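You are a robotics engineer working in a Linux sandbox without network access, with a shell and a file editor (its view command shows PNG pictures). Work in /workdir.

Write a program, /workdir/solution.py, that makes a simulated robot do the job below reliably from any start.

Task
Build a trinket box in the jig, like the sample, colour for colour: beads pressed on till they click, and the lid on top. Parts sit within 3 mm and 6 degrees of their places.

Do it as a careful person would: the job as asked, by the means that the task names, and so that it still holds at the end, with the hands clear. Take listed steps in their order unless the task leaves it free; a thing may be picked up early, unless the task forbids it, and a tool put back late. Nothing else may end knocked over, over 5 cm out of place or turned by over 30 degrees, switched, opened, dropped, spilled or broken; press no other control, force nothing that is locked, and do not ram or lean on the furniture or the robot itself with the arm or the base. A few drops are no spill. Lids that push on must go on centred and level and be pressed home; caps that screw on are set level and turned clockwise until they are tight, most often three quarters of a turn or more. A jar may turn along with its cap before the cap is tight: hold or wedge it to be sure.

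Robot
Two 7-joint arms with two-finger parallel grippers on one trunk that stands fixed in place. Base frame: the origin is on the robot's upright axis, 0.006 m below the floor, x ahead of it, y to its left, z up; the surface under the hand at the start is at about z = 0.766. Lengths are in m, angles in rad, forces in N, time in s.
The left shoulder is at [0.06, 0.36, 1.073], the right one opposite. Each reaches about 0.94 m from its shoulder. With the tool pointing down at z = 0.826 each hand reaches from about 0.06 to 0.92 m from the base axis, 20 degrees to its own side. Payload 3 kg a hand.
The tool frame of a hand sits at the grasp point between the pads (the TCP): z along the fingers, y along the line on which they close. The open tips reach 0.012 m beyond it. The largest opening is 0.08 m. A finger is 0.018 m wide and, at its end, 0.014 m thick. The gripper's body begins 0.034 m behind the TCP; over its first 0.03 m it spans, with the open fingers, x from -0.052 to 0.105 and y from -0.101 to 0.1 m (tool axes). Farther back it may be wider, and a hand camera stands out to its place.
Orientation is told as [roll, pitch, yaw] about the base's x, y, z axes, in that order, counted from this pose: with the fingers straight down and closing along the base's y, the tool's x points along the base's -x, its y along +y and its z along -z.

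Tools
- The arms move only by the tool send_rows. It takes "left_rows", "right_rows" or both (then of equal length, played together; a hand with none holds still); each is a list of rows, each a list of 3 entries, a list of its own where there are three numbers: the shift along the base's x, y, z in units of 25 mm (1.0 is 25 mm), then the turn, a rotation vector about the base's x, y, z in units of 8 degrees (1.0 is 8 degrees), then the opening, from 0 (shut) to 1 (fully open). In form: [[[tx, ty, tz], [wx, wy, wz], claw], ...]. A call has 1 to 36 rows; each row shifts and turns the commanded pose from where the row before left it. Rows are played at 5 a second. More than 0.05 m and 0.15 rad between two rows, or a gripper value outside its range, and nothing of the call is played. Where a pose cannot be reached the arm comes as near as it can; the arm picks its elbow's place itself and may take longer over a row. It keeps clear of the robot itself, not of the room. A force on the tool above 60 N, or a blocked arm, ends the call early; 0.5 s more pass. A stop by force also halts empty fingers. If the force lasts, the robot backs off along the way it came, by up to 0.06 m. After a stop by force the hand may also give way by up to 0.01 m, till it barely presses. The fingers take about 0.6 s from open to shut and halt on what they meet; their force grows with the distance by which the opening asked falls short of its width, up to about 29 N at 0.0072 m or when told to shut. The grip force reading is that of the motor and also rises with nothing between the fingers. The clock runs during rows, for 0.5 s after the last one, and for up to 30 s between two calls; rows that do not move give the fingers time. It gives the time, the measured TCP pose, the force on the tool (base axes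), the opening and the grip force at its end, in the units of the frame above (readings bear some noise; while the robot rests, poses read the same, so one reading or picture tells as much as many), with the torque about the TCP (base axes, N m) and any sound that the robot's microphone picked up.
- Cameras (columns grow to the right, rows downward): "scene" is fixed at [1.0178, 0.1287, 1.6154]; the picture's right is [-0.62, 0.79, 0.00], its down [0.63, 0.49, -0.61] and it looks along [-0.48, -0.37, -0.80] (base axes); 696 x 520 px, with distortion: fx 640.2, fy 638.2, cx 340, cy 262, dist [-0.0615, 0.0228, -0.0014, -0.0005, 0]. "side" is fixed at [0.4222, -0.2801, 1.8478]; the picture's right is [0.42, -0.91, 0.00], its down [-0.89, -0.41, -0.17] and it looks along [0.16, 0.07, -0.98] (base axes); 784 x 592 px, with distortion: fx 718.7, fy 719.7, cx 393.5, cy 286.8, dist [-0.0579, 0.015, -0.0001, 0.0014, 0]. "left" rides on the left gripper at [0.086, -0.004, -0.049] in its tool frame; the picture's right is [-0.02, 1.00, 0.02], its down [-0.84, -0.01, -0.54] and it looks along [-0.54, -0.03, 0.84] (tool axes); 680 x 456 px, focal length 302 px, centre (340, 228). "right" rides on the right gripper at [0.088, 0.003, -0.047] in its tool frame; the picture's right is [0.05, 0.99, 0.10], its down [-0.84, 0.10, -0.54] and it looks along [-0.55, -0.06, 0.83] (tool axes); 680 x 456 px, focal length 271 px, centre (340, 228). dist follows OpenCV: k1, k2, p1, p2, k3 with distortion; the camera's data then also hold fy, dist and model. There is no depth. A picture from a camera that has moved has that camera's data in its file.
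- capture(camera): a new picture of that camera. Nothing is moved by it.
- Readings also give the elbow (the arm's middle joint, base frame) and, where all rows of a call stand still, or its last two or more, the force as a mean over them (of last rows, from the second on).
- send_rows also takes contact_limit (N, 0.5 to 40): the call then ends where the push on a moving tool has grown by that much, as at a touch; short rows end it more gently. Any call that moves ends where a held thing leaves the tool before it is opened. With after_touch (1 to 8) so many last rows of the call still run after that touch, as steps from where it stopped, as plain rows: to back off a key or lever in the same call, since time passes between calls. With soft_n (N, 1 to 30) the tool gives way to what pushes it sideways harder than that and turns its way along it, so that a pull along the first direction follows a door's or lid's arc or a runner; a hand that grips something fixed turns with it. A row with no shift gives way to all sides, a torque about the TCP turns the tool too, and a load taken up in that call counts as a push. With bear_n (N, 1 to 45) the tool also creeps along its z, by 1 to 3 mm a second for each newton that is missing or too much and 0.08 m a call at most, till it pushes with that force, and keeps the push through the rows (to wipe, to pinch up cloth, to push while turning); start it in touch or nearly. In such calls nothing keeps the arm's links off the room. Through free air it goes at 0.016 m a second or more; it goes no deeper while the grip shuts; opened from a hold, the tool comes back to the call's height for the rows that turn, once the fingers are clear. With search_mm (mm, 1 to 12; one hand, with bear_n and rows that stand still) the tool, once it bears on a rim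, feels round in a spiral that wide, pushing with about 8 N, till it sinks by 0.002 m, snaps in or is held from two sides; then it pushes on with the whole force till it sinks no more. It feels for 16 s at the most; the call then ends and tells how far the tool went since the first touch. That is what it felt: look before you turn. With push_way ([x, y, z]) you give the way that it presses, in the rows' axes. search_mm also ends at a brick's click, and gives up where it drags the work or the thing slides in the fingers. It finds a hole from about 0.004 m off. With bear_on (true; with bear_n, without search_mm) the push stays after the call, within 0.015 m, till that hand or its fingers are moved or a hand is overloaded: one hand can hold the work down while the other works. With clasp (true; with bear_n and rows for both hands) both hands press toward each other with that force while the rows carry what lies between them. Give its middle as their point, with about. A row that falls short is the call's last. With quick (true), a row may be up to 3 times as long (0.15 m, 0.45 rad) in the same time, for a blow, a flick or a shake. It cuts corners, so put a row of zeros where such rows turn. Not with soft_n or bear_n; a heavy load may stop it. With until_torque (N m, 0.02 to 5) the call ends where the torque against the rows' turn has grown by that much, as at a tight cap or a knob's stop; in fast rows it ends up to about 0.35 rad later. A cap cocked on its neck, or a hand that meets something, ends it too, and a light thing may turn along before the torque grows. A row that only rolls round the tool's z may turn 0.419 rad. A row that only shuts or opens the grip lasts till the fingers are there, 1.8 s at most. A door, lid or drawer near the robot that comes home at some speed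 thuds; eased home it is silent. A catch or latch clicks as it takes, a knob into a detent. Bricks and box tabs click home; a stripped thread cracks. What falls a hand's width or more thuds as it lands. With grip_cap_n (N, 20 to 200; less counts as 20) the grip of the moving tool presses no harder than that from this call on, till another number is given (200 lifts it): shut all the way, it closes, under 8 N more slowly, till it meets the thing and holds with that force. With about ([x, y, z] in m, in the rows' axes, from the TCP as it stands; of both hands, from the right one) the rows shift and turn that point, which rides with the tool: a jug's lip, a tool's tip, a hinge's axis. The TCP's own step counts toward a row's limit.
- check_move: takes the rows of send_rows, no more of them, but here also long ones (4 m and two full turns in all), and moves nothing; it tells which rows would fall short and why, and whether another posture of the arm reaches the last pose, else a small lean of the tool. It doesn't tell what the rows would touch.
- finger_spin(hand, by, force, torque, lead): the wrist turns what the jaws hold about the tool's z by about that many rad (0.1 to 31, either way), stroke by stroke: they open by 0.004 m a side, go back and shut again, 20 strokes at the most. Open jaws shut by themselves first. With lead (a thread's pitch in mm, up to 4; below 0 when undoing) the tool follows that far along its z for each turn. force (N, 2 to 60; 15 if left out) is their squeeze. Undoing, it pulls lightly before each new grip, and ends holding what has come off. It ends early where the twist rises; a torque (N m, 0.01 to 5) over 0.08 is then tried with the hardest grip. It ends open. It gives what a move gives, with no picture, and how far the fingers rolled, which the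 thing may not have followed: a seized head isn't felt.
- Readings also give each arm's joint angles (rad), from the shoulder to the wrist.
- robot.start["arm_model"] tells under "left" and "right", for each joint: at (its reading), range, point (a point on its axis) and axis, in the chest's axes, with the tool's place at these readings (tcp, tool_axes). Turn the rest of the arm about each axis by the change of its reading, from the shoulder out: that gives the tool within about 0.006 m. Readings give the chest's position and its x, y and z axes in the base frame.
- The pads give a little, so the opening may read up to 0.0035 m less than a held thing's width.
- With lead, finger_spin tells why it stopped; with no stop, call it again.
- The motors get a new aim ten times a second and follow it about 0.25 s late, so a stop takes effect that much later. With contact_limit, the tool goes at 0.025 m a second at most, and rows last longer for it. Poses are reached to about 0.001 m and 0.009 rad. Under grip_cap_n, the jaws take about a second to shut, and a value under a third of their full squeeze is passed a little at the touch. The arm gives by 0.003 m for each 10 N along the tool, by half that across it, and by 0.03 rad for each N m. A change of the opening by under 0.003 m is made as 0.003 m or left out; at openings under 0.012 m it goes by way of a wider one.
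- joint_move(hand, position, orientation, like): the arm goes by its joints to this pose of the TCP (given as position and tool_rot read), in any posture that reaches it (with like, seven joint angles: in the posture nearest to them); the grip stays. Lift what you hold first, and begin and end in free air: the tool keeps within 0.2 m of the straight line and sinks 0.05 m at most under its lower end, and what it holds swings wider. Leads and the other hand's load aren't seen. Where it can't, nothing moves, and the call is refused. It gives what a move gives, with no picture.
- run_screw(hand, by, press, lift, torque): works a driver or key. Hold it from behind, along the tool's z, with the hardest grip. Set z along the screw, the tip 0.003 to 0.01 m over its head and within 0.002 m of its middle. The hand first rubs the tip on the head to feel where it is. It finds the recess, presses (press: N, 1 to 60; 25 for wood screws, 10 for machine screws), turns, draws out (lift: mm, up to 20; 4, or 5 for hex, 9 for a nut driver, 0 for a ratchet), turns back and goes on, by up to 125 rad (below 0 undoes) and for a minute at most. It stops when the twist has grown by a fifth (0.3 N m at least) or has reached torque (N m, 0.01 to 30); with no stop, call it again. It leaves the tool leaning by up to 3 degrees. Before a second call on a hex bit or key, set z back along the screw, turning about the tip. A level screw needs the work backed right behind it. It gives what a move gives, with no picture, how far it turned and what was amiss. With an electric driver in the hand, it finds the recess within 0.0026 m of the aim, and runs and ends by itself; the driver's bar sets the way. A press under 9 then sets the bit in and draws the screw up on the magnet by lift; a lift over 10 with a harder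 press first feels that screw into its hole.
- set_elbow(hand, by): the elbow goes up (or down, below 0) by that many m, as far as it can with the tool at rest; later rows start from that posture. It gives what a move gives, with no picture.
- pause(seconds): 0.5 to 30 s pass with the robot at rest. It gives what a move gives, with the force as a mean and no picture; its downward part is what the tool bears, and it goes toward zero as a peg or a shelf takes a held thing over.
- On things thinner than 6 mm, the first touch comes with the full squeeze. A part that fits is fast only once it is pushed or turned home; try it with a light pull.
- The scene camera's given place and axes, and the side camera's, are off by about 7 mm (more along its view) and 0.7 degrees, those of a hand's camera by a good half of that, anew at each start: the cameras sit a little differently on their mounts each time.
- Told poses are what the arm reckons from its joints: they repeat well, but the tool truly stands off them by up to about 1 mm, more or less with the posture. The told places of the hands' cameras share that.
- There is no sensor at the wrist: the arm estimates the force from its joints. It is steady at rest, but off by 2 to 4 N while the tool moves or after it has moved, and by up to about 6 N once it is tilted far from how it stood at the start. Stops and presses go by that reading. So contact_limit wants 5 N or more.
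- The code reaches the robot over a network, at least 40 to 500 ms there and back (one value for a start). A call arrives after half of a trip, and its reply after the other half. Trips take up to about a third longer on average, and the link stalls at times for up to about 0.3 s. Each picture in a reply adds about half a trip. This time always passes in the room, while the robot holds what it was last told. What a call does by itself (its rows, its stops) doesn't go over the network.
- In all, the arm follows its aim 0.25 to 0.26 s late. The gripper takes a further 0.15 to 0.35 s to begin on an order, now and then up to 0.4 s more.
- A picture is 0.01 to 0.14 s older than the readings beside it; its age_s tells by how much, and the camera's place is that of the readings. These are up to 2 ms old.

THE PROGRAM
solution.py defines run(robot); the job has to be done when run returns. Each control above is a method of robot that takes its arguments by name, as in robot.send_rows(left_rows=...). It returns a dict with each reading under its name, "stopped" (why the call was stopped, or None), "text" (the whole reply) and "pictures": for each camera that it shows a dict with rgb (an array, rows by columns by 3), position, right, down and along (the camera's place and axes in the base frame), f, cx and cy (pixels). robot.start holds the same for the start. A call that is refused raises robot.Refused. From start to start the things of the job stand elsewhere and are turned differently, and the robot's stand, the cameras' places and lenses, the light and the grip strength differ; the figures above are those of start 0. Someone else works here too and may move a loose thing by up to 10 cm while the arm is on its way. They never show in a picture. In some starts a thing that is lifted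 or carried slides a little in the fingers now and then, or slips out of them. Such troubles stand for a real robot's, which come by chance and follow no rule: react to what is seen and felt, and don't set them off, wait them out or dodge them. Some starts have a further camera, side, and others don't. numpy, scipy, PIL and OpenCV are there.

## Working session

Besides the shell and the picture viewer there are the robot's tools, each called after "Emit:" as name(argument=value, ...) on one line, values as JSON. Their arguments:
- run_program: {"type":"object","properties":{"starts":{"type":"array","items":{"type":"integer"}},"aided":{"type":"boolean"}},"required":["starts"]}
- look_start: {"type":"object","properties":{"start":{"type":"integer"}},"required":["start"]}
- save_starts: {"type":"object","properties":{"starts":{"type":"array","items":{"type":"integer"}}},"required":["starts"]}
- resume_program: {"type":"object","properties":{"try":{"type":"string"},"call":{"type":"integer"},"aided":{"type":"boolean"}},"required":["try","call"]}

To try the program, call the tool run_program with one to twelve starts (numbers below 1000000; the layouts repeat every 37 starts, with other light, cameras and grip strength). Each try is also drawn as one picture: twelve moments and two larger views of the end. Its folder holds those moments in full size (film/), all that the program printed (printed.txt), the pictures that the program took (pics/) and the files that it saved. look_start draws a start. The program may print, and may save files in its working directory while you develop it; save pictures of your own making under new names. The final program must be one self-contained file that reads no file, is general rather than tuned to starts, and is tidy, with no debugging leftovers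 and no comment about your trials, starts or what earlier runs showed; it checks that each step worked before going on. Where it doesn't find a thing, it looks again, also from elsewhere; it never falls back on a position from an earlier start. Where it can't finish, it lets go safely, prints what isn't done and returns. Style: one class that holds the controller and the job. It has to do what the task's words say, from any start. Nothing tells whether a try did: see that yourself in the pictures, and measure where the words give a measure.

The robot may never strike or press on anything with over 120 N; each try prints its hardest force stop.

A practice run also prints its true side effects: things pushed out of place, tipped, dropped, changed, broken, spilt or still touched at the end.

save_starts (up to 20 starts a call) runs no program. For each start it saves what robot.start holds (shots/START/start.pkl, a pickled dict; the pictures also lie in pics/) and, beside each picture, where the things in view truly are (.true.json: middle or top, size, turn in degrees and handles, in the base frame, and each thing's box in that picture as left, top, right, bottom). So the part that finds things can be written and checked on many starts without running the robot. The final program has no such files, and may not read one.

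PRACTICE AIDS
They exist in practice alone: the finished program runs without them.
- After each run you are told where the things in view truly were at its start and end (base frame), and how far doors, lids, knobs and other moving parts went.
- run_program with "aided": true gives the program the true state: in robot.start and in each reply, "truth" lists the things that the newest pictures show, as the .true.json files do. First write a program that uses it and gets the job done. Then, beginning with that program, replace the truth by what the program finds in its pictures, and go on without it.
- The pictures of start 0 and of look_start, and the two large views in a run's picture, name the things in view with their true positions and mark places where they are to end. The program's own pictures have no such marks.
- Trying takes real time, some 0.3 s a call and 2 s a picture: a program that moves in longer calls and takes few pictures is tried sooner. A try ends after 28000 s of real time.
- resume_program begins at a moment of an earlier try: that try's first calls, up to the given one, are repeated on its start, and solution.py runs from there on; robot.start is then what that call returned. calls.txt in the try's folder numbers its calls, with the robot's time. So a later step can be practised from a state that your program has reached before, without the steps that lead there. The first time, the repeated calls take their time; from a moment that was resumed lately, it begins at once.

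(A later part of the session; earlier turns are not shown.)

Emit:
run_program(starts=[25,26,27,28,29,30,31,32,33,34,35,36])

```text
start 25: the program ran to its end; ended at 847 s after 387 calls; force stops 0; side effects: none; picture: runs/036_start25/film.png
truly, at the start (base frame, m): purple drilled bar middle [0.629, 0.078, 0.758], turned -157.0 degrees; purple drilled bar middle [0.793, -0.407, 0.758], turned -50.0 degrees; plain drilled bar middle [0.741, -0.229, 0.758], turned -2.0 degrees; plain drilled bar middle [0.648, -0.36, 0.758], turned 96.0 degrees; green drilled bar middle [0.677, 0.139, 0.758], turned -178.0 degrees; green drilled bar middle [0.663, 0.182, 0.758], turned -171.0 degrees; pink drilled bar middle [0.572, 0.142, 0.758], turned 110.0 degrees; pink drilled bar middle [0.61, -0.231, 0.758], turned 150.0 degrees; knobbed stick lid middle [0.563, -0.122, 0.767], turned 90.0 degrees; corner bead middle [0.526, 0.117, 0.761], turned 7.0 degrees; corner bead middle [0.567, 0.02, 0.761], turned -39.0 degrees; corner bead middle [0.515, 0.077, 0.761], turned -170.0 degrees; corner bead middle [0.533, -0.224, 0.761], turned -38.0 degrees; sample trinket box middle [0.627, 0.294, 0.799], turned -86.0 degrees; dowelled stick floor middle [0.691, -0.055, 0.789], turned -86.0 degrees; turf offcut middle [0.897, 0.266, 0.756], turned -86.0 degrees
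truly, at the end (base frame, m): purple drilled bar middle [0.738, -0.054, 0.776], turned -88.0 degrees; purple drilled bar middle [0.644, -0.057, 0.776], turned -88.0 degrees; plain drilled bar middle [0.693, -0.102, 0.787], turned 2.0 degrees; plain drilled bar middle [0.689, -0.009, 0.787], turned -177.0 degrees; green drilled bar middle [0.737, -0.053, 0.799], turned -88.0 degrees; green drilled bar middle [0.644, -0.057, 0.799], turned 92.0 degrees; pink drilled bar middle [0.689, -0.008, 0.811], turned 2.0 degrees; pink drilled bar middle [0.692, -0.102, 0.811], turned -178.0 degrees; knobbed stick lid middle [0.692, -0.056, 0.826], turned -88.0 degrees; corner bead middle [0.642, -0.01, 0.826], turned -170.0 degrees; corner bead middle [0.736, -0.007, 0.826], turned 127.0 degrees; corner bead middle [0.74, -0.1, 0.826], turned -19.0 degrees; corner bead middle [0.646, -0.104, 0.826], turned 152.0 degrees; sample trinket box middle [0.627, 0.294, 0.799], turned -86.0 degrees; cotton rag middle [0.625, 0.529, 0.753], its own corners [[0.459, 0.637, 0.754], [0.51, 0.382, 0.754], [0.772, 0.428, 0.753], [0.722, 0.682, 0.754]], 100% lying open
All parts are in their places.

start 26: the program ran to its end; ended at 935 s after 417 calls; force stops 0; side effects: none; picture: runs/036_start26/film.png
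truly, at the start (base frame, m): purple drilled bar middle [0.77, 0.028, 0.774], turned 113.0 degrees; purple drilled bar middle [0.772, -0.314, 0.774], turned 152.0 degrees; plain drilled bar middle [0.817, -0.465, 0.774], turned 168.0 degrees; plain drilled bar middle [0.792, 0.13, 0.774], turned 10.0 degrees; green drilled bar middle [0.662, -0.079, 0.774], turned 153.0 degrees; green drilled bar middle [0.862, -0.208, 0.774], turned -146.0 degrees; pink drilled bar middle [0.652, 0.125, 0.774], turned 92.0 degrees; pink drilled bar middle [0.666, -0.402, 0.774], turned -6.0 degrees; knobbed stick lid middle [0.641, -0.276, 0.783], turned -83.0 degrees; corner bead middle [0.654, 0.031, 0.777], turned 109.0 degrees; corner bead middle [0.74, -0.015, 0.777], turned 140.0 degrees; corner bead middle [0.661, -0.18, 0.777], turned 46.0 degrees; corner bead middle [0.719, -0.247, 0.777], turned 7.0 degrees; sample trinket box middle [0.795, 0.249, 0.816], turned -94.0 degrees; dowelled stick floor middle [0.794, -0.105, 0.806], turned -94.0 degrees
truly, at the end (base frame, m): purple drilled bar middle [0.748, -0.102, 0.792], turned -94.0 degrees; purple drilled bar middle [0.843, -0.11, 0.792], turned 86.0 degrees; plain drilled bar middle [0.792, -0.153, 0.804], turned -4.0 degrees; plain drilled bar middle [0.799, -0.058, 0.804], turned -4.0 degrees; green drilled bar middle [0.843, -0.11, 0.816], turned 86.0 degrees; green drilled bar middle [0.748, -0.102, 0.816], turned 86.0 degrees; pink drilled bar middle [0.799, -0.058, 0.828], turned -4.0 degrees; pink drilled bar middle [0.792, -0.153, 0.828], turned 176.0 degrees; knobbed stick lid middle [0.795, -0.106, 0.844], turned -94.0 degrees; corner bead middle [0.751, -0.055, 0.843], turned -74.0 degrees; corner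 bead middle [0.846, -0.062, 0.843], turned -152.0 degrees; corner bead middle [0.744, -0.15, 0.843], turned 43.0 degrees; corner bead middle [0.839, -0.157, 0.843], turned -136.0 degrees
With the pink bar: the bar is not where it was.
All parts are in their places.

start 27: the program ran to its end; ended at 701 s after 362 calls; force stops 0; side effects: none; picture: runs/036_start27/film.png
truly, at the start (base frame, m): purple drilled bar middle [0.803, -0.034, 0.766], turned -4.0 degrees; purple drilled bar middle [0.752, -0.465, 0.766], turned 159.0 degrees; plain drilled bar middle [0.724, -0.085, 0.766], turned -3.0 degrees; plain drilled bar middle [0.654, -0.316, 0.766], turned 180.0 degrees; green drilled bar middle [0.693, -0.269, 0.766], turned -11.0 degrees; green drilled bar middle [0.572, -0.341, 0.766], turned -101.0 degrees; pink drilled bar middle [0.621, 0.028, 0.766], turned -141.0 degrees; pink drilled bar middle [0.739, 0.026, 0.766], turned -158.0 degrees; knobbed stick lid middle [0.627, -0.467, 0.774], turned 71.0 degrees; corner bead middle [0.63, -0.079, 0.768], turned -62.0 degrees; corner bead middle [0.609, -0.358, 0.768], turned 63.0 degrees; corner bead middle [0.648, -0.139, 0.768], turned 15.0 degrees; corner bead middle [0.603, -0.06, 0.768], turned 16.0 degrees; sample trinket box middle [0.769, 0.142, 0.804], turned -103.0 degrees; dowelled stick floor middle [0.757, -0.196, 0.795], turned -97.0 degrees; cotton rag middle [0.8, 0.391, 0.761], its own corners [[0.656, 0.528, 0.762], [0.66, 0.268, 0.762], [0.925, 0.265, 0.761], [0.922, 0.524, 0.762]], 100% lying open
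truly, at the end (base frame, m): purple drilled bar middle [0.712, -0.191, 0.782], turned -97.0 degrees; purple drilled bar middle [0.8, -0.202, 0.782], turned 83.0 degrees; plain drilled bar middle [0.762, -0.152, 0.793], turned 173.0 degrees; plain drilled bar middle [0.751, -0.241, 0.793], turned 173.0 degrees; green drilled bar middle [0.8, -0.202, 0.804], turned -97.0 degrees; green drilled bar middle [0.712, -0.191, 0.804], turned -97.0 degrees; pink drilled bar middle [0.751, -0.241, 0.816], turned 173.0 degrees; pink drilled bar middle [0.761, -0.152, 0.816], turned 173.0 degrees; knobbed stick lid middle [0.756, -0.197, 0.83], turned 83.0 degrees; corner bead middle [0.795, -0.246, 0.83], turned 109.0 degrees; corner bead middle [0.707, -0.235, 0.83], turned -122.0 degrees; corner bead middle [0.806, -0.157, 0.83], turned 68.0 degrees; corner bead middle [0.717, -0.147, 0.83], turned -170.0 degrees
All parts are in their places.

start 28: the program ran to its end; ended at 1086 s after 469 calls; force stops 0; side effects: none; picture: runs/036_start28/film.png
truly, at the start (base frame, m): purple drilled bar middle [0.62, -0.258, 0.765], turned 165.0 degrees; purple drilled bar middle [0.732, 0.034, 0.765], turned -10.0 degrees; plain drilled bar middle [0.614, -0.489, 0.765], turned 7.0 degrees; plain drilled bar middle [0.76, -0.019, 0.765], turned 170.0 degrees; green drilled bar middle [0.71, -0.568, 0.765], turned 101.0 degrees; green drilled bar middle [0.76, -0.077, 0.765], turned -4.0 degrees; pink drilled bar middle [0.759, -0.138, 0.765], turned 4.0 degrees; pink drilled bar middle [0.799, -0.444, 0.765], turned -100.0 degrees; knobbed stick lid middle [0.722, -0.384, 0.774], turned -98.0 degrees; corner bead middle [0.635, -0.133, 0.768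], turned 7.0 degrees; corner bead middle [0.608, -0.035, 0.768], turned -127.0 degrees; corner bead middle [0.627, -0.066, 0.768], turned -155.0 degrees; corner bead middle [0.646, -0.216, 0.768], turned -92.0 degrees; sample trinket box middle [0.706, 0.134, 0.804], turned -76.0 degrees; dowelled stick floor middle [0.744, -0.219, 0.795], turned -89.0 degrees
truly, at the end (base frame, m): purple drilled bar middle [0.788, -0.22, 0.782], turned -91.0 degrees; purple drilled bar middle [0.699, -0.219, 0.782], turned -90.0 degrees; plain drilled bar middle [0.744, -0.175, 0.793], turned -1.0 degrees; plain drilled bar middle [0.743, -0.264, 0.793], turned 179.0 degrees; green drilled bar middle [0.699, -0.219, 0.804], turned 89.0 degrees; green drilled bar middle [0.788, -0.22, 0.804], turned -91.0 degrees; pink drilled bar middle [0.744, -0.175, 0.816], turned 179.0 degrees; pink drilled bar middle [0.743, -0.265, 0.816], turned 179.0 degrees; knobbed stick lid middle [0.745, -0.219, 0.831], turned -90.0 degrees; corner bead middle [0.788, -0.265, 0.83], turned -93.0 degrees; corner bead middle [0.698, -0.264, 0.83], turned -115.0 degrees; corner bead middle [0.699, -0.174, 0.83], turned -99.0 degrees; corner bead middle [0.789, -0.175, 0.83], turned 87.0 degrees; cotton rag middle [0.712, 0.368, 0.76], its own corners [[0.552, 0.486, 0.761], [0.589, 0.228, 0.762], [0.852, 0.258, 0.76], [0.817, 0.515, 0.762]], 100% lying open
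With the bead: the right arm was stopped: stopped in row 16 (right hand): the held thing left the tool; t.
All parts are in their places.

start 29: the program ran to its end; ended at 782 s after 384 calls; force stops 0; side effects: none; picture: runs/036_start29/film.png
truly, at the start (base frame, m): purple drilled bar middle [0.595, -0.176, 0.759], turned 84.0 degrees; purple drilled bar middle [0.601, -0.477, 0.759], turned 61.0 degrees; plain drilled bar middle [0.733, -0.394, 0.759], turned -168.0 degrees; plain drilled bar middle [0.753, 0.086, 0.759], turned 176.0 degrees; green drilled bar middle [0.655, -0.163, 0.759], turned -59.0 degrees; green drilled bar middle [0.734, -0.299, 0.759], turned 77.0 degrees; pink drilled bar middle [0.725, 0.029, 0.759], turned -168.0 degrees; pink drilled bar middle [0.754, -0.057, 0.759], turned 146.0 degrees; knobbed stick lid middle [0.726, -0.501, 0.768], turned 12.0 degrees; corner bead middle [0.675, -0.019, 0.762], turned 155.0 degrees; corner bead middle [0.623, -0.016, 0.762], turned 37.0 degrees; corner bead middle [0.638, -0.288, 0.762], turned 152.0 degrees; corner bead middle [0.633, 0.058, 0.762], turned -75.0 degrees; sample trinket box middle [0.742, 0.182, 0.799], turned -94.0 degrees; dowelled stick floor middle [0.759, -0.173, 0.79], turned -92.0 degrees; cotton rag middle [0.749, 0.415, 0.754], its own corners [[0.594, 0.539, 0.755], [0.621, 0.28, 0.756], [0.885, 0.3, 0.754], [0.859, 0.558, 0.756]], 100% lying open
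truly, at the end (base frame, m): purple drilled bar middle [0.804, -0.175, 0.776], turned 89.0 degrees; purple drilled bar middle [0.713, -0.173, 0.776], turned 89.0 degrees; plain drilled bar middle [0.757, -0.219, 0.787], turned 179.0 degrees; plain drilled bar middle [0.76, -0.129, 0.787], turned -1.0 degrees; green drilled bar middle [0.713, -0.173, 0.799], turned -91.0 degrees; green drilled bar middle [0.804, -0.175, 0.799], turned 89.0 degrees; pink drilled bar middle [0.76, -0.129, 0.81], turned 179.0 degrees; pink drilled bar middle [0.758, -0.219, 0.81], turned -1.0 degrees; knobbed stick lid middle [0.76, -0.174, 0.825], turned 88.0 degrees; corner bead middle [0.805, -0.129, 0.825], turned -26.0 degrees; corner bead middle [0.714, -0.127, 0.825], turned -145.0 degrees; corner bead middle [0.803, -0.22, 0.825], turned -28.0 degrees; corner bead middle [0.712, -0.218, 0.825], turned 105.0 degrees
All parts are in their places.

start 30: the program ran to its end; ended at 986 s after 416 calls; force stops 0; side effects: none; picture: runs/036_start30/film.png
truly, at the start (base frame, m): purple drilled bar middle [0.834, -0.043, 0.773], turned -92.0 degrees; purple drilled bar middle [0.738, -0.578, 0.773], turned 81.0 degrees; plain drilled bar middle [0.654, -0.455, 0.773], turned -35.0 degrees; plain drilled bar middle [0.778, -0.369, 0.773], turned 162.0 degrees; green drilled bar middle [0.691, -0.045, 0.773], turned -25.0 degrees; green drilled bar middle [0.846, -0.119, 0.773], turned 22.0 degrees; pink drilled bar middle [0.64, 0.043, 0.773], turned 71.0 degrees; pink drilled bar middle [0.809, -0.515, 0.773], turned -40.0 degrees; knobbed stick lid middle [0.653, -0.329, 0.782], turned 69.0 degrees; corner bead middle [0.659, -0.12, 0.776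], turned 69.0 degrees; corner bead middle [0.759, -0.035, 0.776], turned -25.0 degrees; corner bead middle [0.633, -0.168, 0.776], turned 160.0 degrees; corner bead middle [0.768, -0.087, 0.776], turned 119.0 degrees; sample trinket box middle [0.767, 0.12, 0.815], turned -91.0 degrees; cotton rag middle [0.774, 0.368, 0.768], its own corners [[0.618, 0.491, 0.769], [0.647, 0.232, 0.769], [0.912, 0.255, 0.768], [0.884, 0.513, 0.769]], 100% lying open; dowelled stick floor middle [0.789, -0.219, 0.805], turned -91.0 degrees
truly, at the end (base frame, m): purple drilled bar middle [0.741, -0.219, 0.791], turned 90.0 degrees; purple drilled bar middle [0.836, -0.22, 0.791], turned 89.0 degrees; plain drilled bar middle [0.789, -0.172, 0.803], turned 180.0 degrees; plain drilled bar middle [0.788, -0.266, 0.803], turned -1.0 degrees; green drilled bar middle [0.836, -0.22, 0.815], turned -91.0 degrees; green drilled bar middle [0.741, -0.219, 0.815], turned -91.0 degrees; pink drilled bar middle [0.789, -0.172, 0.826], turned 0.0 degrees; pink drilled bar middle [0.788, -0.267, 0.826], turned 179.0 degrees; knobbed stick lid middle [0.79, -0.219, 0.842], turned 90.0 degrees; corner bead middle [0.742, -0.171, 0.842], turned -115.0 degrees; corner bead middle [0.741, -0.266, 0.842], turned -78.0 degrees; corner bead middle [0.836, -0.267, 0.842], turned -138.0 degrees; corner bead middle [0.837, -0.172, 0.842], turned -162.0 degrees
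With the pink bar: the bar is not where it was.
All parts are in their places.

start 31: the program ran to its end; ended at 889 s after 394 calls; force stops 0; side effects: none; picture: runs/036_start31/film.png
truly, at the start (base frame, m): purple drilled bar middle [0.729, 0.051, 0.772], turned -3.0 degrees; purple drilled bar middle [0.759, -0.351, 0.772], turned 161.0 degrees; plain drilled bar middle [0.768, -0.108, 0.772], turned 177.0 degrees; plain drilled bar middle [0.746, -0.035, 0.772], turned 6.0 degrees; green drilled bar middle [0.776, -0.314, 0.772], turned 165.0 degrees; green drilled bar middle [0.761, 0.01, 0.772], turned 13.0 degrees; pink drilled bar middle [0.617, -0.235, 0.772], turned 20.0 degrees; pink drilled bar middle [0.727, -0.481, 0.772], turned -12.0 degrees; knobbed stick lid middle [0.628, -0.403, 0.781], turned -166.0 degrees; corner bead middle [0.645, -0.049, 0.774], turned -98.0 degrees; corner bead middle [0.583, -0.122, 0.774], turned -66.0 degrees; corner bead middle [0.613, 0.02, 0.774], turned -84.0 degrees; corner bead middle [0.595, -0.286, 0.774], turned 93.0 degrees; sample trinket box middle [0.699, 0.152, 0.812], turned -81.0 degrees; dowelled stick floor middle [0.738, -0.196, 0.802], turned -91.0 degrees
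truly, at the end (base frame, m): purple drilled bar middle [0.692, -0.195, 0.789], turned -92.0 degrees; purple drilled bar middle [0.783, -0.198, 0.789], turned 88.0 degrees; plain drilled bar middle [0.739, -0.151, 0.8], turned -2.0 degrees; plain drilled bar middle [0.736, -0.242, 0.8], turned -2.0 degrees; green drilled bar middle [0.783, -0.198, 0.812], turned 88.0 degrees; green drilled bar middle [0.692, -0.196, 0.812], turned -92.0 degrees; pink drilled bar middle [0.736, -0.242, 0.823], turned -2.0 degrees; pink drilled bar middle [0.738, -0.151, 0.823], turned 178.0 degrees; knobbed stick lid middle [0.737, -0.198, 0.841], turned -94.0 degrees; corner bead middle [0.784, -0.152, 0.838], turned 79.0 degrees; corner bead middle [0.693, -0.15, 0.838], turned 156.0 degrees; corner bead middle [0.691, -0.241, 0.838], turned 96.0 degrees; corner bead middle [0.782, -0.243, 0.838], turned -74.0 degrees; cotton rag middle [0.717, 0.392, 0.767], its own corners [[0.56, 0.513, 0.768], [0.591, 0.254, 0.769], [0.855, 0.279, 0.767], [0.825, 0.537, 0.769]], 100% lying open
All parts are in their places.

start 32: the program ran to its end; ended at 773 s after 357 calls; force stops 0; side effects: none; picture: runs/036_start32/film.png
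truly, at the start (base frame, m): purple drilled bar middle [0.587, -0.002, 0.772], turned 97.0 degrees; purple drilled bar middle [0.719, -0.49, 0.772], turned 127.0 degrees; plain drilled bar middle [0.826, -0.24, 0.772], turned -160.0 degrees; plain drilled bar middle [0.706, -0.028, 0.772], turned 6.0 degrees; green drilled bar middle [0.774, 0.063, 0.772], turned 24.0 degrees; green drilled bar middle [0.818, -0.378, 0.772], turned -88.0 degrees; pink drilled bar middle [0.656, -0.15, 0.772], turned -81.0 degrees; pink drilled bar middle [0.781, -0.298, 0.772], turned 17.0 degrees; knobbed stick lid middle [0.65, -0.363, 0.781], turned -83.0 degrees; corner bead middle [0.632, 0.035, 0.774], turned 162.0 degrees; corner bead middle [0.596, -0.258, 0.774], turned 80.0 degrees; corner bead middle [0.593, -0.123, 0.774], turned 114.0 degrees; corner bead middle [0.683, -0.251, 0.774], turned -172.0 degrees; sample trinket box middle [0.711, 0.206, 0.813], turned -97.0 degrees; dowelled stick floor middle [0.759, -0.143, 0.804], turned -88.0 degrees; cotton rag middle [0.709, 0.443, 0.767], its own corners [[0.546, 0.556, 0.767], [0.591, 0.3, 0.768], [0.853, 0.338, 0.767], [0.81, 0.594, 0.768]], 100% lying open
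truly, at the end (base frame, m): purple drilled bar middle [0.806, -0.142, 0.79], turned 92.0 degrees; purple drilled bar middle [0.711, -0.145, 0.79], turned 92.0 degrees; plain drilled bar middle [0.761, -0.191, 0.802], turned 2.0 degrees; plain drilled bar middle [0.758, -0.096, 0.802], turned -178.0 degrees; green drilled bar middle [0.711, -0.145, 0.813], turned -88.0 degrees; green drilled bar middle [0.807, -0.141, 0.813], turned -88.0 degrees; pink drilled bar middle [0.757, -0.095, 0.825], turned 2.0 degrees; pink drilled bar middle [0.761, -0.191, 0.825], turned 2.0 degrees; knobbed stick lid middle [0.76, -0.142, 0.841], turned 92.0 degrees; corner bead middle [0.709, -0.097, 0.841], turned -21.0 degrees; corner bead middle [0.713, -0.192, 0.841], turned -109.0 degrees; corner bead middle [0.808, -0.189, 0.841], turned -22.0 degrees; corner bead middle [0.805, -0.094, 0.841], turned 162.0 degrees; cotton rag middle [0.709, 0.443, 0.767], its own corners [[0.546, 0.556, 0.767], [0.591, 0.3, 0.768], [0.853, 0.338, 0.767], [0.81, 0.594, 0.768]], 100% lying open
All parts are in their places.

start 33: the program ran to its end; ended at 785 s after 377 calls; force stops 0; side effects: none; picture: runs/036_start33/film.png
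truly, at the start (base frame, m): purple drilled bar middle [0.746, -0.219, 0.758], turned -4.0 degrees; purple drilled bar middle [0.58, -0.401, 0.758], turned 15.0 degrees; plain drilled bar middle [0.743, -0.335, 0.758], turned -3.0 degrees; plain drilled bar middle [0.639, 0.128, 0.758], turned 0.0 degrees; green drilled bar middle [0.702, 0.071, 0.758], turned 174.0 degrees; green drilled bar middle [0.718, -0.455, 0.758], turned 60.0 degrees; pink drilled bar middle [0.67, 0.001, 0.758], turned 145.0 degrees; pink drilled bar middle [0.601, -0.145, 0.758], turned 75.0 degrees; knobbed stick lid middle [0.563, -0.295, 0.766], turned -109.0 degrees; corner bead middle [0.568, -0.02, 0.76], turned 58.0 degrees; corner bead middle [0.541, 0.018, 0.76], turned 114.0 degrees; corner bead middle [0.503, -0.173, 0.76], turned 72.0 degrees; corner bead middle [0.591, 0.017, 0.76], turned 132.0 degrees; sample trinket box middle [0.692, 0.226, 0.797], turned -97.0 degrees; dowelled stick floor middle [0.703, -0.126, 0.788], turned -93.0 degrees; pen stand with a star middle [0.886, -0.183, 0.792], turned -124.0 degrees
truly, at the end (base frame, m): purple drilled bar middle [0.748, -0.128, 0.775], turned 86.0 degrees; purple drilled bar middle [0.657, -0.122, 0.775], turned 86.0 degrees; plain drilled bar middle [0.699, -0.171, 0.786], turned 176.0 degrees; plain drilled bar middle [0.706, -0.08, 0.786], turned 176.0 degrees; green drilled bar middle [0.657, -0.122, 0.797], turned 86.0 degrees; green drilled bar middle [0.748, -0.128, 0.797], turned 86.0 degrees; pink drilled bar middle [0.699, -0.17, 0.808], turned -4.0 degrees; pink drilled bar middle [0.705, -0.08, 0.808], turned -4.0 degrees; knobbed stick lid middle [0.703, -0.125, 0.824], turned -94.0 degrees;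 corner bead middle [0.745, -0.174, 0.823], turned -125.0 degrees; corner bead middle [0.66, -0.077, 0.823], turned -70.0 degrees; corner bead middle [0.654, -0.168, 0.823], turned -174.0 degrees; corner bead middle [0.751, -0.083, 0.823], turned -81.0 degrees; cotton rag middle [0.71, 0.462, 0.753], its own corners [[0.558, 0.59, 0.753], [0.578, 0.331, 0.754], [0.843, 0.344, 0.752], [0.824, 0.603, 0.754]], 100% lying open
All parts are in their places.

start 34: the program ran to its end; ended at 930 s after 425 calls; force stops 0; side effects: none; picture: runs/036_start34/film.png
truly, at the start (base frame, m): purple drilled bar middle [0.682, -0.356, 0.761], turned -173.0 degrees; purple drilled bar middle [0.609, -0.408, 0.761], turned 158.0 degrees; plain drilled bar middle [0.58, -0.242, 0.761], turned 128.0 degrees; plain drilled bar middle [0.67, -0.072, 0.761], turned 172.0 degrees; green drilled bar middle [0.71, -0.568, 0.761], turned 122.0 degrees; green drilled bar middle [0.563, -0.057, 0.761], turned -89.0 degrees; pink drilled bar middle [0.707, -0.042, 0.761], turned -11.0 degrees; pink drilled bar middle [0.753, -0.472, 0.761], turned -178.0 degrees; knobbed stick lid middle [0.536, -0.556, 0.77], turned -76.0 degrees; corner bead middle [0.69, -0.118, 0.763], turned 70.0 degrees; corner bead middle [0.685, 0.024, 0.763], turned 137.0 degrees; corner bead middle [0.53, -0.296, 0.763], turned -167.0 degrees; corner bead middle [0.621, -0.15, 0.763], turned 16.0 degrees; dowelled stick floor middle [0.707, -0.233, 0.792], turned -96.0 degrees; sample trinket box middle [0.71, 0.118, 0.802], turned -101.0 degrees
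truly, at the end (base frame, m): purple drilled bar middle [0.755, -0.239, 0.778], turned 83.0 degrees; purple drilled bar middle [0.66, -0.227, 0.778], turned -97.0 degrees; plain drilled bar middle [0.713, -0.186, 0.79], turned 173.0 degrees; plain drilled bar middle [0.702, -0.28, 0.79], turned -7.0 degrees; green drilled bar middle [0.66, -0.227, 0.802], turned 83.0 degrees; green drilled bar middle [0.755, -0.239, 0.802], turned -97.0 degrees; pink drilled bar middle [0.713, -0.186, 0.814], turned -7.0 degrees; pink drilled bar middle [0.702, -0.28, 0.814], turned 173.0 degrees; knobbed stick lid middle [0.708, -0.233, 0.83], turned 83.0 degrees; corner bead middle [0.76, -0.191, 0.829], turned 116.0 degrees; corner bead middle [0.654, -0.275, 0.829], turned 40.0 degrees; corner bead middle [0.666, -0.18, 0.829], turned -146.0 degrees; corner bead middle [0.749, -0.286, 0.829], turned -118.0 degrees
With the purple bar: the bar is not where it was.
All parts are in their places.

start 35: the program ran to its end; ended at 976 s after 429 calls; force stops 0; side effects: tb bead1 on the floor; picture: runs/036_start35/film.png
truly, at the start (base frame, m): purple drilled bar middle [0.632, 0.12, 0.773], turned 9.0 degrees; purple drilled bar middle [0.789, -0.324, 0.773], turned 75.0 degrees; plain drilled bar middle [0.647, 0.021, 0.773], turned -6.0 degrees; plain drilled bar middle [0.758, 0.105, 0.773], turned 161.0 degrees; green drilled bar middle [0.612, -0.089, 0.773], turned -55.0 degrees; green drilled bar middle [0.651, -0.372, 0.773], turned 104.0 degrees; pink drilled bar middle [0.711, 0.151, 0.773], turned -15.0 degrees; pink drilled bar middle [0.69, -0.366, 0.773], turned -77.0 degrees; knobbed stick lid middle [0.6, -0.216, 0.782],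 turned -101.0 degrees; corner bead middle [0.601, 0.08, 0.775], turned -133.0 degrees; corner bead middle [0.589, 0.156, 0.775], turned 101.0 degrees; corner bead middle [0.726, 0.061, 0.775], turned 27.0 degrees; corner bead middle [0.796, -0.235, 0.775], turned 146.0 degrees; sample trinket box middle [0.736, 0.267, 0.814], turned -87.0 degrees; dowelled stick floor middle [0.745, -0.084, 0.804], turned -93.0 degrees
truly, at the end (base frame, m): purple drilled bar middle [0.698, -0.081, 0.79], turned 86.0 degrees; purple drilled bar middle [0.792, -0.087, 0.79], turned 86.0 degrees; plain drilled bar middle [0.742, -0.131, 0.802], turned 176.0 degrees; plain drilled bar middle [0.748, -0.037, 0.802], turned -4.0 degrees; green drilled bar middle [0.792, -0.087, 0.814], turned -94.0 degrees; green drilled bar middle [0.698, -0.081, 0.814], turned 86.0 degrees; pink drilled bar middle [0.748, -0.036, 0.826], turned -3.0 degrees; pink drilled bar middle [0.742, -0.131, 0.826], turned 176.0 degrees; knobbed stick lid middle [0.745, -0.084, 0.842], turned -93.0 degrees; corner bead middle [0.7, -0.034, 0.841], turned 43.0 degrees; corner bead middle [-0.337, -0.893, 0.015], turned -108.0 degrees; corner bead middle [0.795, -0.04, 0.841], turned -159.0 degrees; corner bead middle [0.789, -0.134, 0.841], turned 169.0 degrees
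With the pink bar: the right arm was stopped: stopped in row 12 (right hand): the held thing left the tool; t.
With the bead: the right arm was stopped: stopped in row 20 (right hand): the held thing left the tool; t.
With the bead: no bead can be taken.
With the bead: no bead can be taken.
Not done: the box lacks bead.

start 36: the program ran to its end; ended at 699 s after 357 calls; force stops 0; side effects: none; picture: runs/036_start36/film.png
truly, at the start (base frame, m): purple drilled bar middle [0.723, -0.184, 0.758], turned 176.0 degrees; purple drilled bar middle [0.588, 0.003, 0.758], turned -174.0 degrees; plain drilled bar middle [0.727, -0.07, 0.758], turned -78.0 degrees; plain drilled bar middle [0.693, -0.143, 0.758], turned -15.0 degrees; green drilled bar middle [0.711, -0.537, 0.758], turned 176.0 degrees; green drilled bar middle [0.56, -0.525, 0.758], turned -117.0 degrees; pink drilled bar middle [0.675, -0.456, 0.758], turned 1.0 degrees; pink drilled bar middle [0.704, -0.412, 0.758], turned -17.0 degrees; knobbed stick lid middle [0.545, -0.383, 0.767], turned -173.0 degrees; corner bead middle [0.564, -0.134, 0.76], turned 161.0 degrees; corner bead middle [0.522, -0.178, 0.76], turned -63.0 degrees; corner bead middle [0.539, -0.321, 0.76], turned 109.0 degrees; corner bead middle [0.528, -0.28, 0.76], turned 27.0 degrees; sample trinket box middle [0.677, 0.091, 0.798], turned -112.0 degrees; turf offcut middle [0.933, 0.024, 0.756], turned -94.0 degrees; rubber stamp middle [0.92, 0.192, 0.791], turned -99.0 degrees
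truly, at the end (base frame, m): purple drilled bar middle [0.632, -0.255, 0.775], turned -94.0 degrees; purple drilled bar middle [0.725, -0.262, 0.775], turned -95.0 degrees; plain drilled bar middle [0.682, -0.212, 0.787], turned 176.0 degrees; plain drilled bar middle [0.675, -0.304, 0.787], turned -4.0 degrees; green drilled bar middle [0.725, -0.261, 0.798], turned -94.0 degrees; green drilled bar middle [0.632, -0.254, 0.798], turned -95.0 degrees; pink drilled bar middle [0.675, -0.304, 0.81], turned -4.0 degrees; pink drilled bar middle [0.682, -0.212, 0.81], turned -4.0 degrees; knobbed stick lid middle [0.679, -0.258, 0.825], turned -94.0 degrees; corner bead middle [0.728, -0.216, 0.825], turned -25.0 degrees; corner bead middle [0.636, -0.209, 0.825], turned -83.0 degrees; corner bead middle [0.629, -0.301, 0.825], turned 30.0 degrees; corner bead middle [0.721, -0.308, 0.825], turned -24.0 degrees; cotton rag middle [0.696, 0.329, 0.753], its own corners [[0.547, 0.46, 0.754], [0.561, 0.199, 0.754], [0.827, 0.208, 0.753], [0.813, 0.467, 0.754]], 100% lying open; dowelled stick floor middle [0.678, -0.258, 0.789], turned -94.0 degrees
All parts are in their places.
```

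```bash
cd /workdir && ls runs/036_start31 && ls runs/036_start31/pics | tail -12 && cat runs/036_start31/printed.txt && md5sum solution.py tmp/final_v1.py
```

```text
calls.txt
film
film.png
pics
printed.txt
solution.py
420_right.json
420_right.png
425_right.json
425_right.png
427_right.json
427_right.png
429_right.json
429_right.png
432_right.json
432_right.png
437_right.json
437_right.png
All parts are in their places.
d0922c2d67a7aa1dddd83d2f91061b6b  solution.py
d0922c2d67a7aa1dddd83d2f91061b6b  tmp/final_v1.py
```

View /workdir/runs/036_start31/film.png

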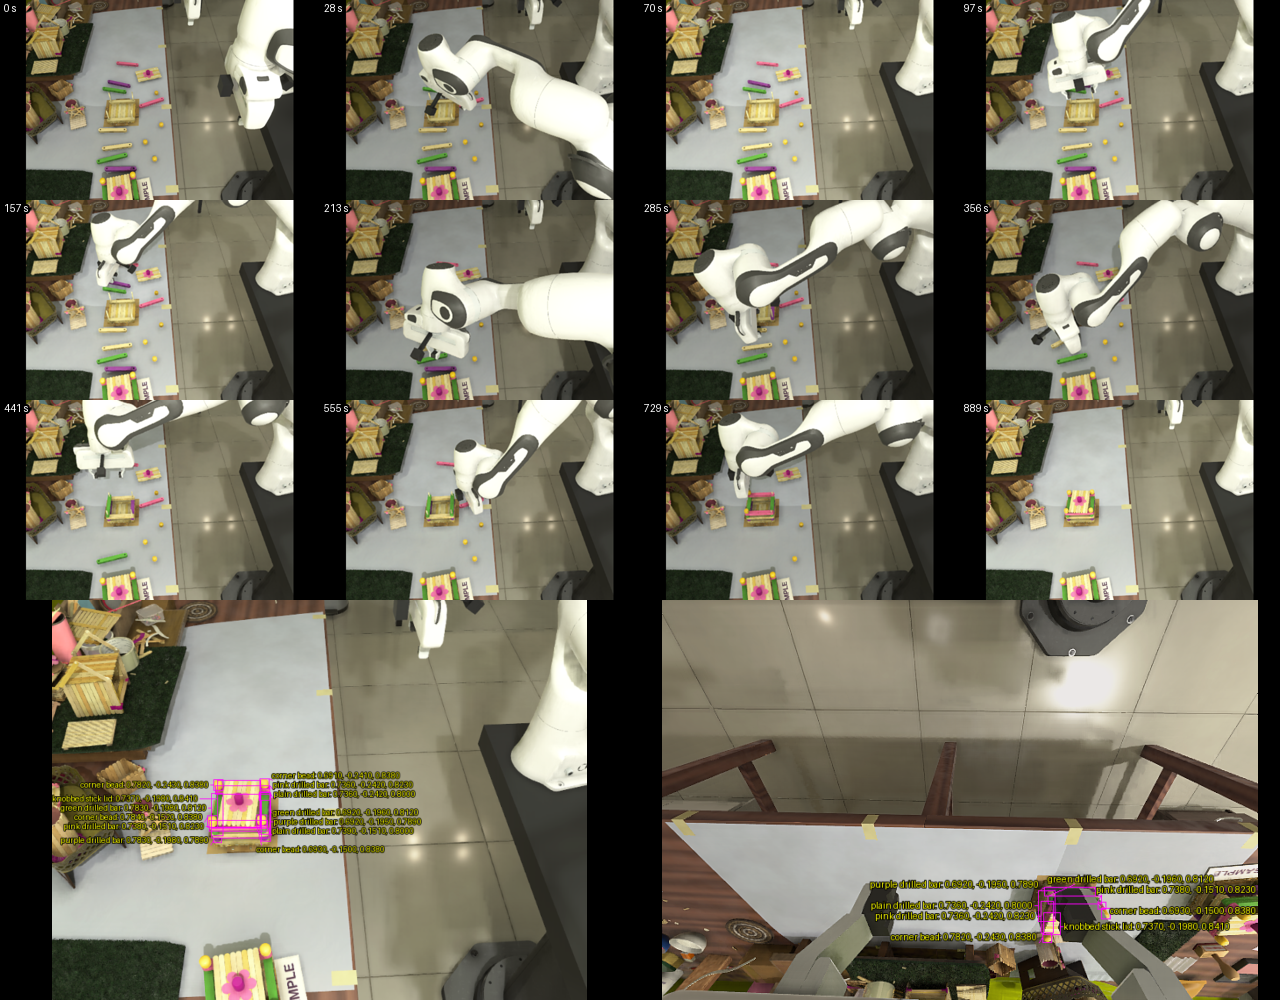

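```bash
cd /workdir && tail -32 runs/036_start31/calls.txt | cut -c1-220; ls runs/036_start31/film; python3 - <<'E'
from PIL import Image
ims=[Image.open(f'runs/036_start31/pics/{n}_right.png') for n in (425,427,429,432,437)]
W=Image.new('RGB',(1360,456*3))
for i,im in enumerate(ims): W.paste(im,((i%2)*680,(i//2)*456))
W.save('tmp/v.png')
E
```

```text
363 829.1 s send_rows
364 831.4 s send_rows
365 831.6 s capture
366 833.2 s send_rows
367 835.1 s send_rows
368 837.4 s send_rows
369 839.4 s send_rows
370 839.6 s capture
371 842.4 s send_rows
372 842.5 s capture
373 847.3 s send_rows
374 851.0 s send_rows
375 851.1 s capture
376 853.7 s send_rows
377 855.4 s send_rows
378 857.2 s send_rows
379 857.4 s capture
380 862.4 s send_rows
381 862.5 s capture
382 864.8 s send_rows
383 865.0 s capture
384 866.6 s send_rows
385 868.9 s send_rows
386 869.0 s capture
387 871.1 s send_rows
388 873.3 s send_rows
389 875.4 s send_rows
390 877.3 s send_rows
391 877.5 s capture
392 881.9 s send_rows
393 887.5 s joint_move
394 889.2 s send_rows
00_0s.png
01_28s.png
02_70s.png
03_97s.png
04_157s.png
05_213s.png
06_285s.png
07_356s.png
08_441s.png
09_555s.png
10_729s.png
11_889s.png
```

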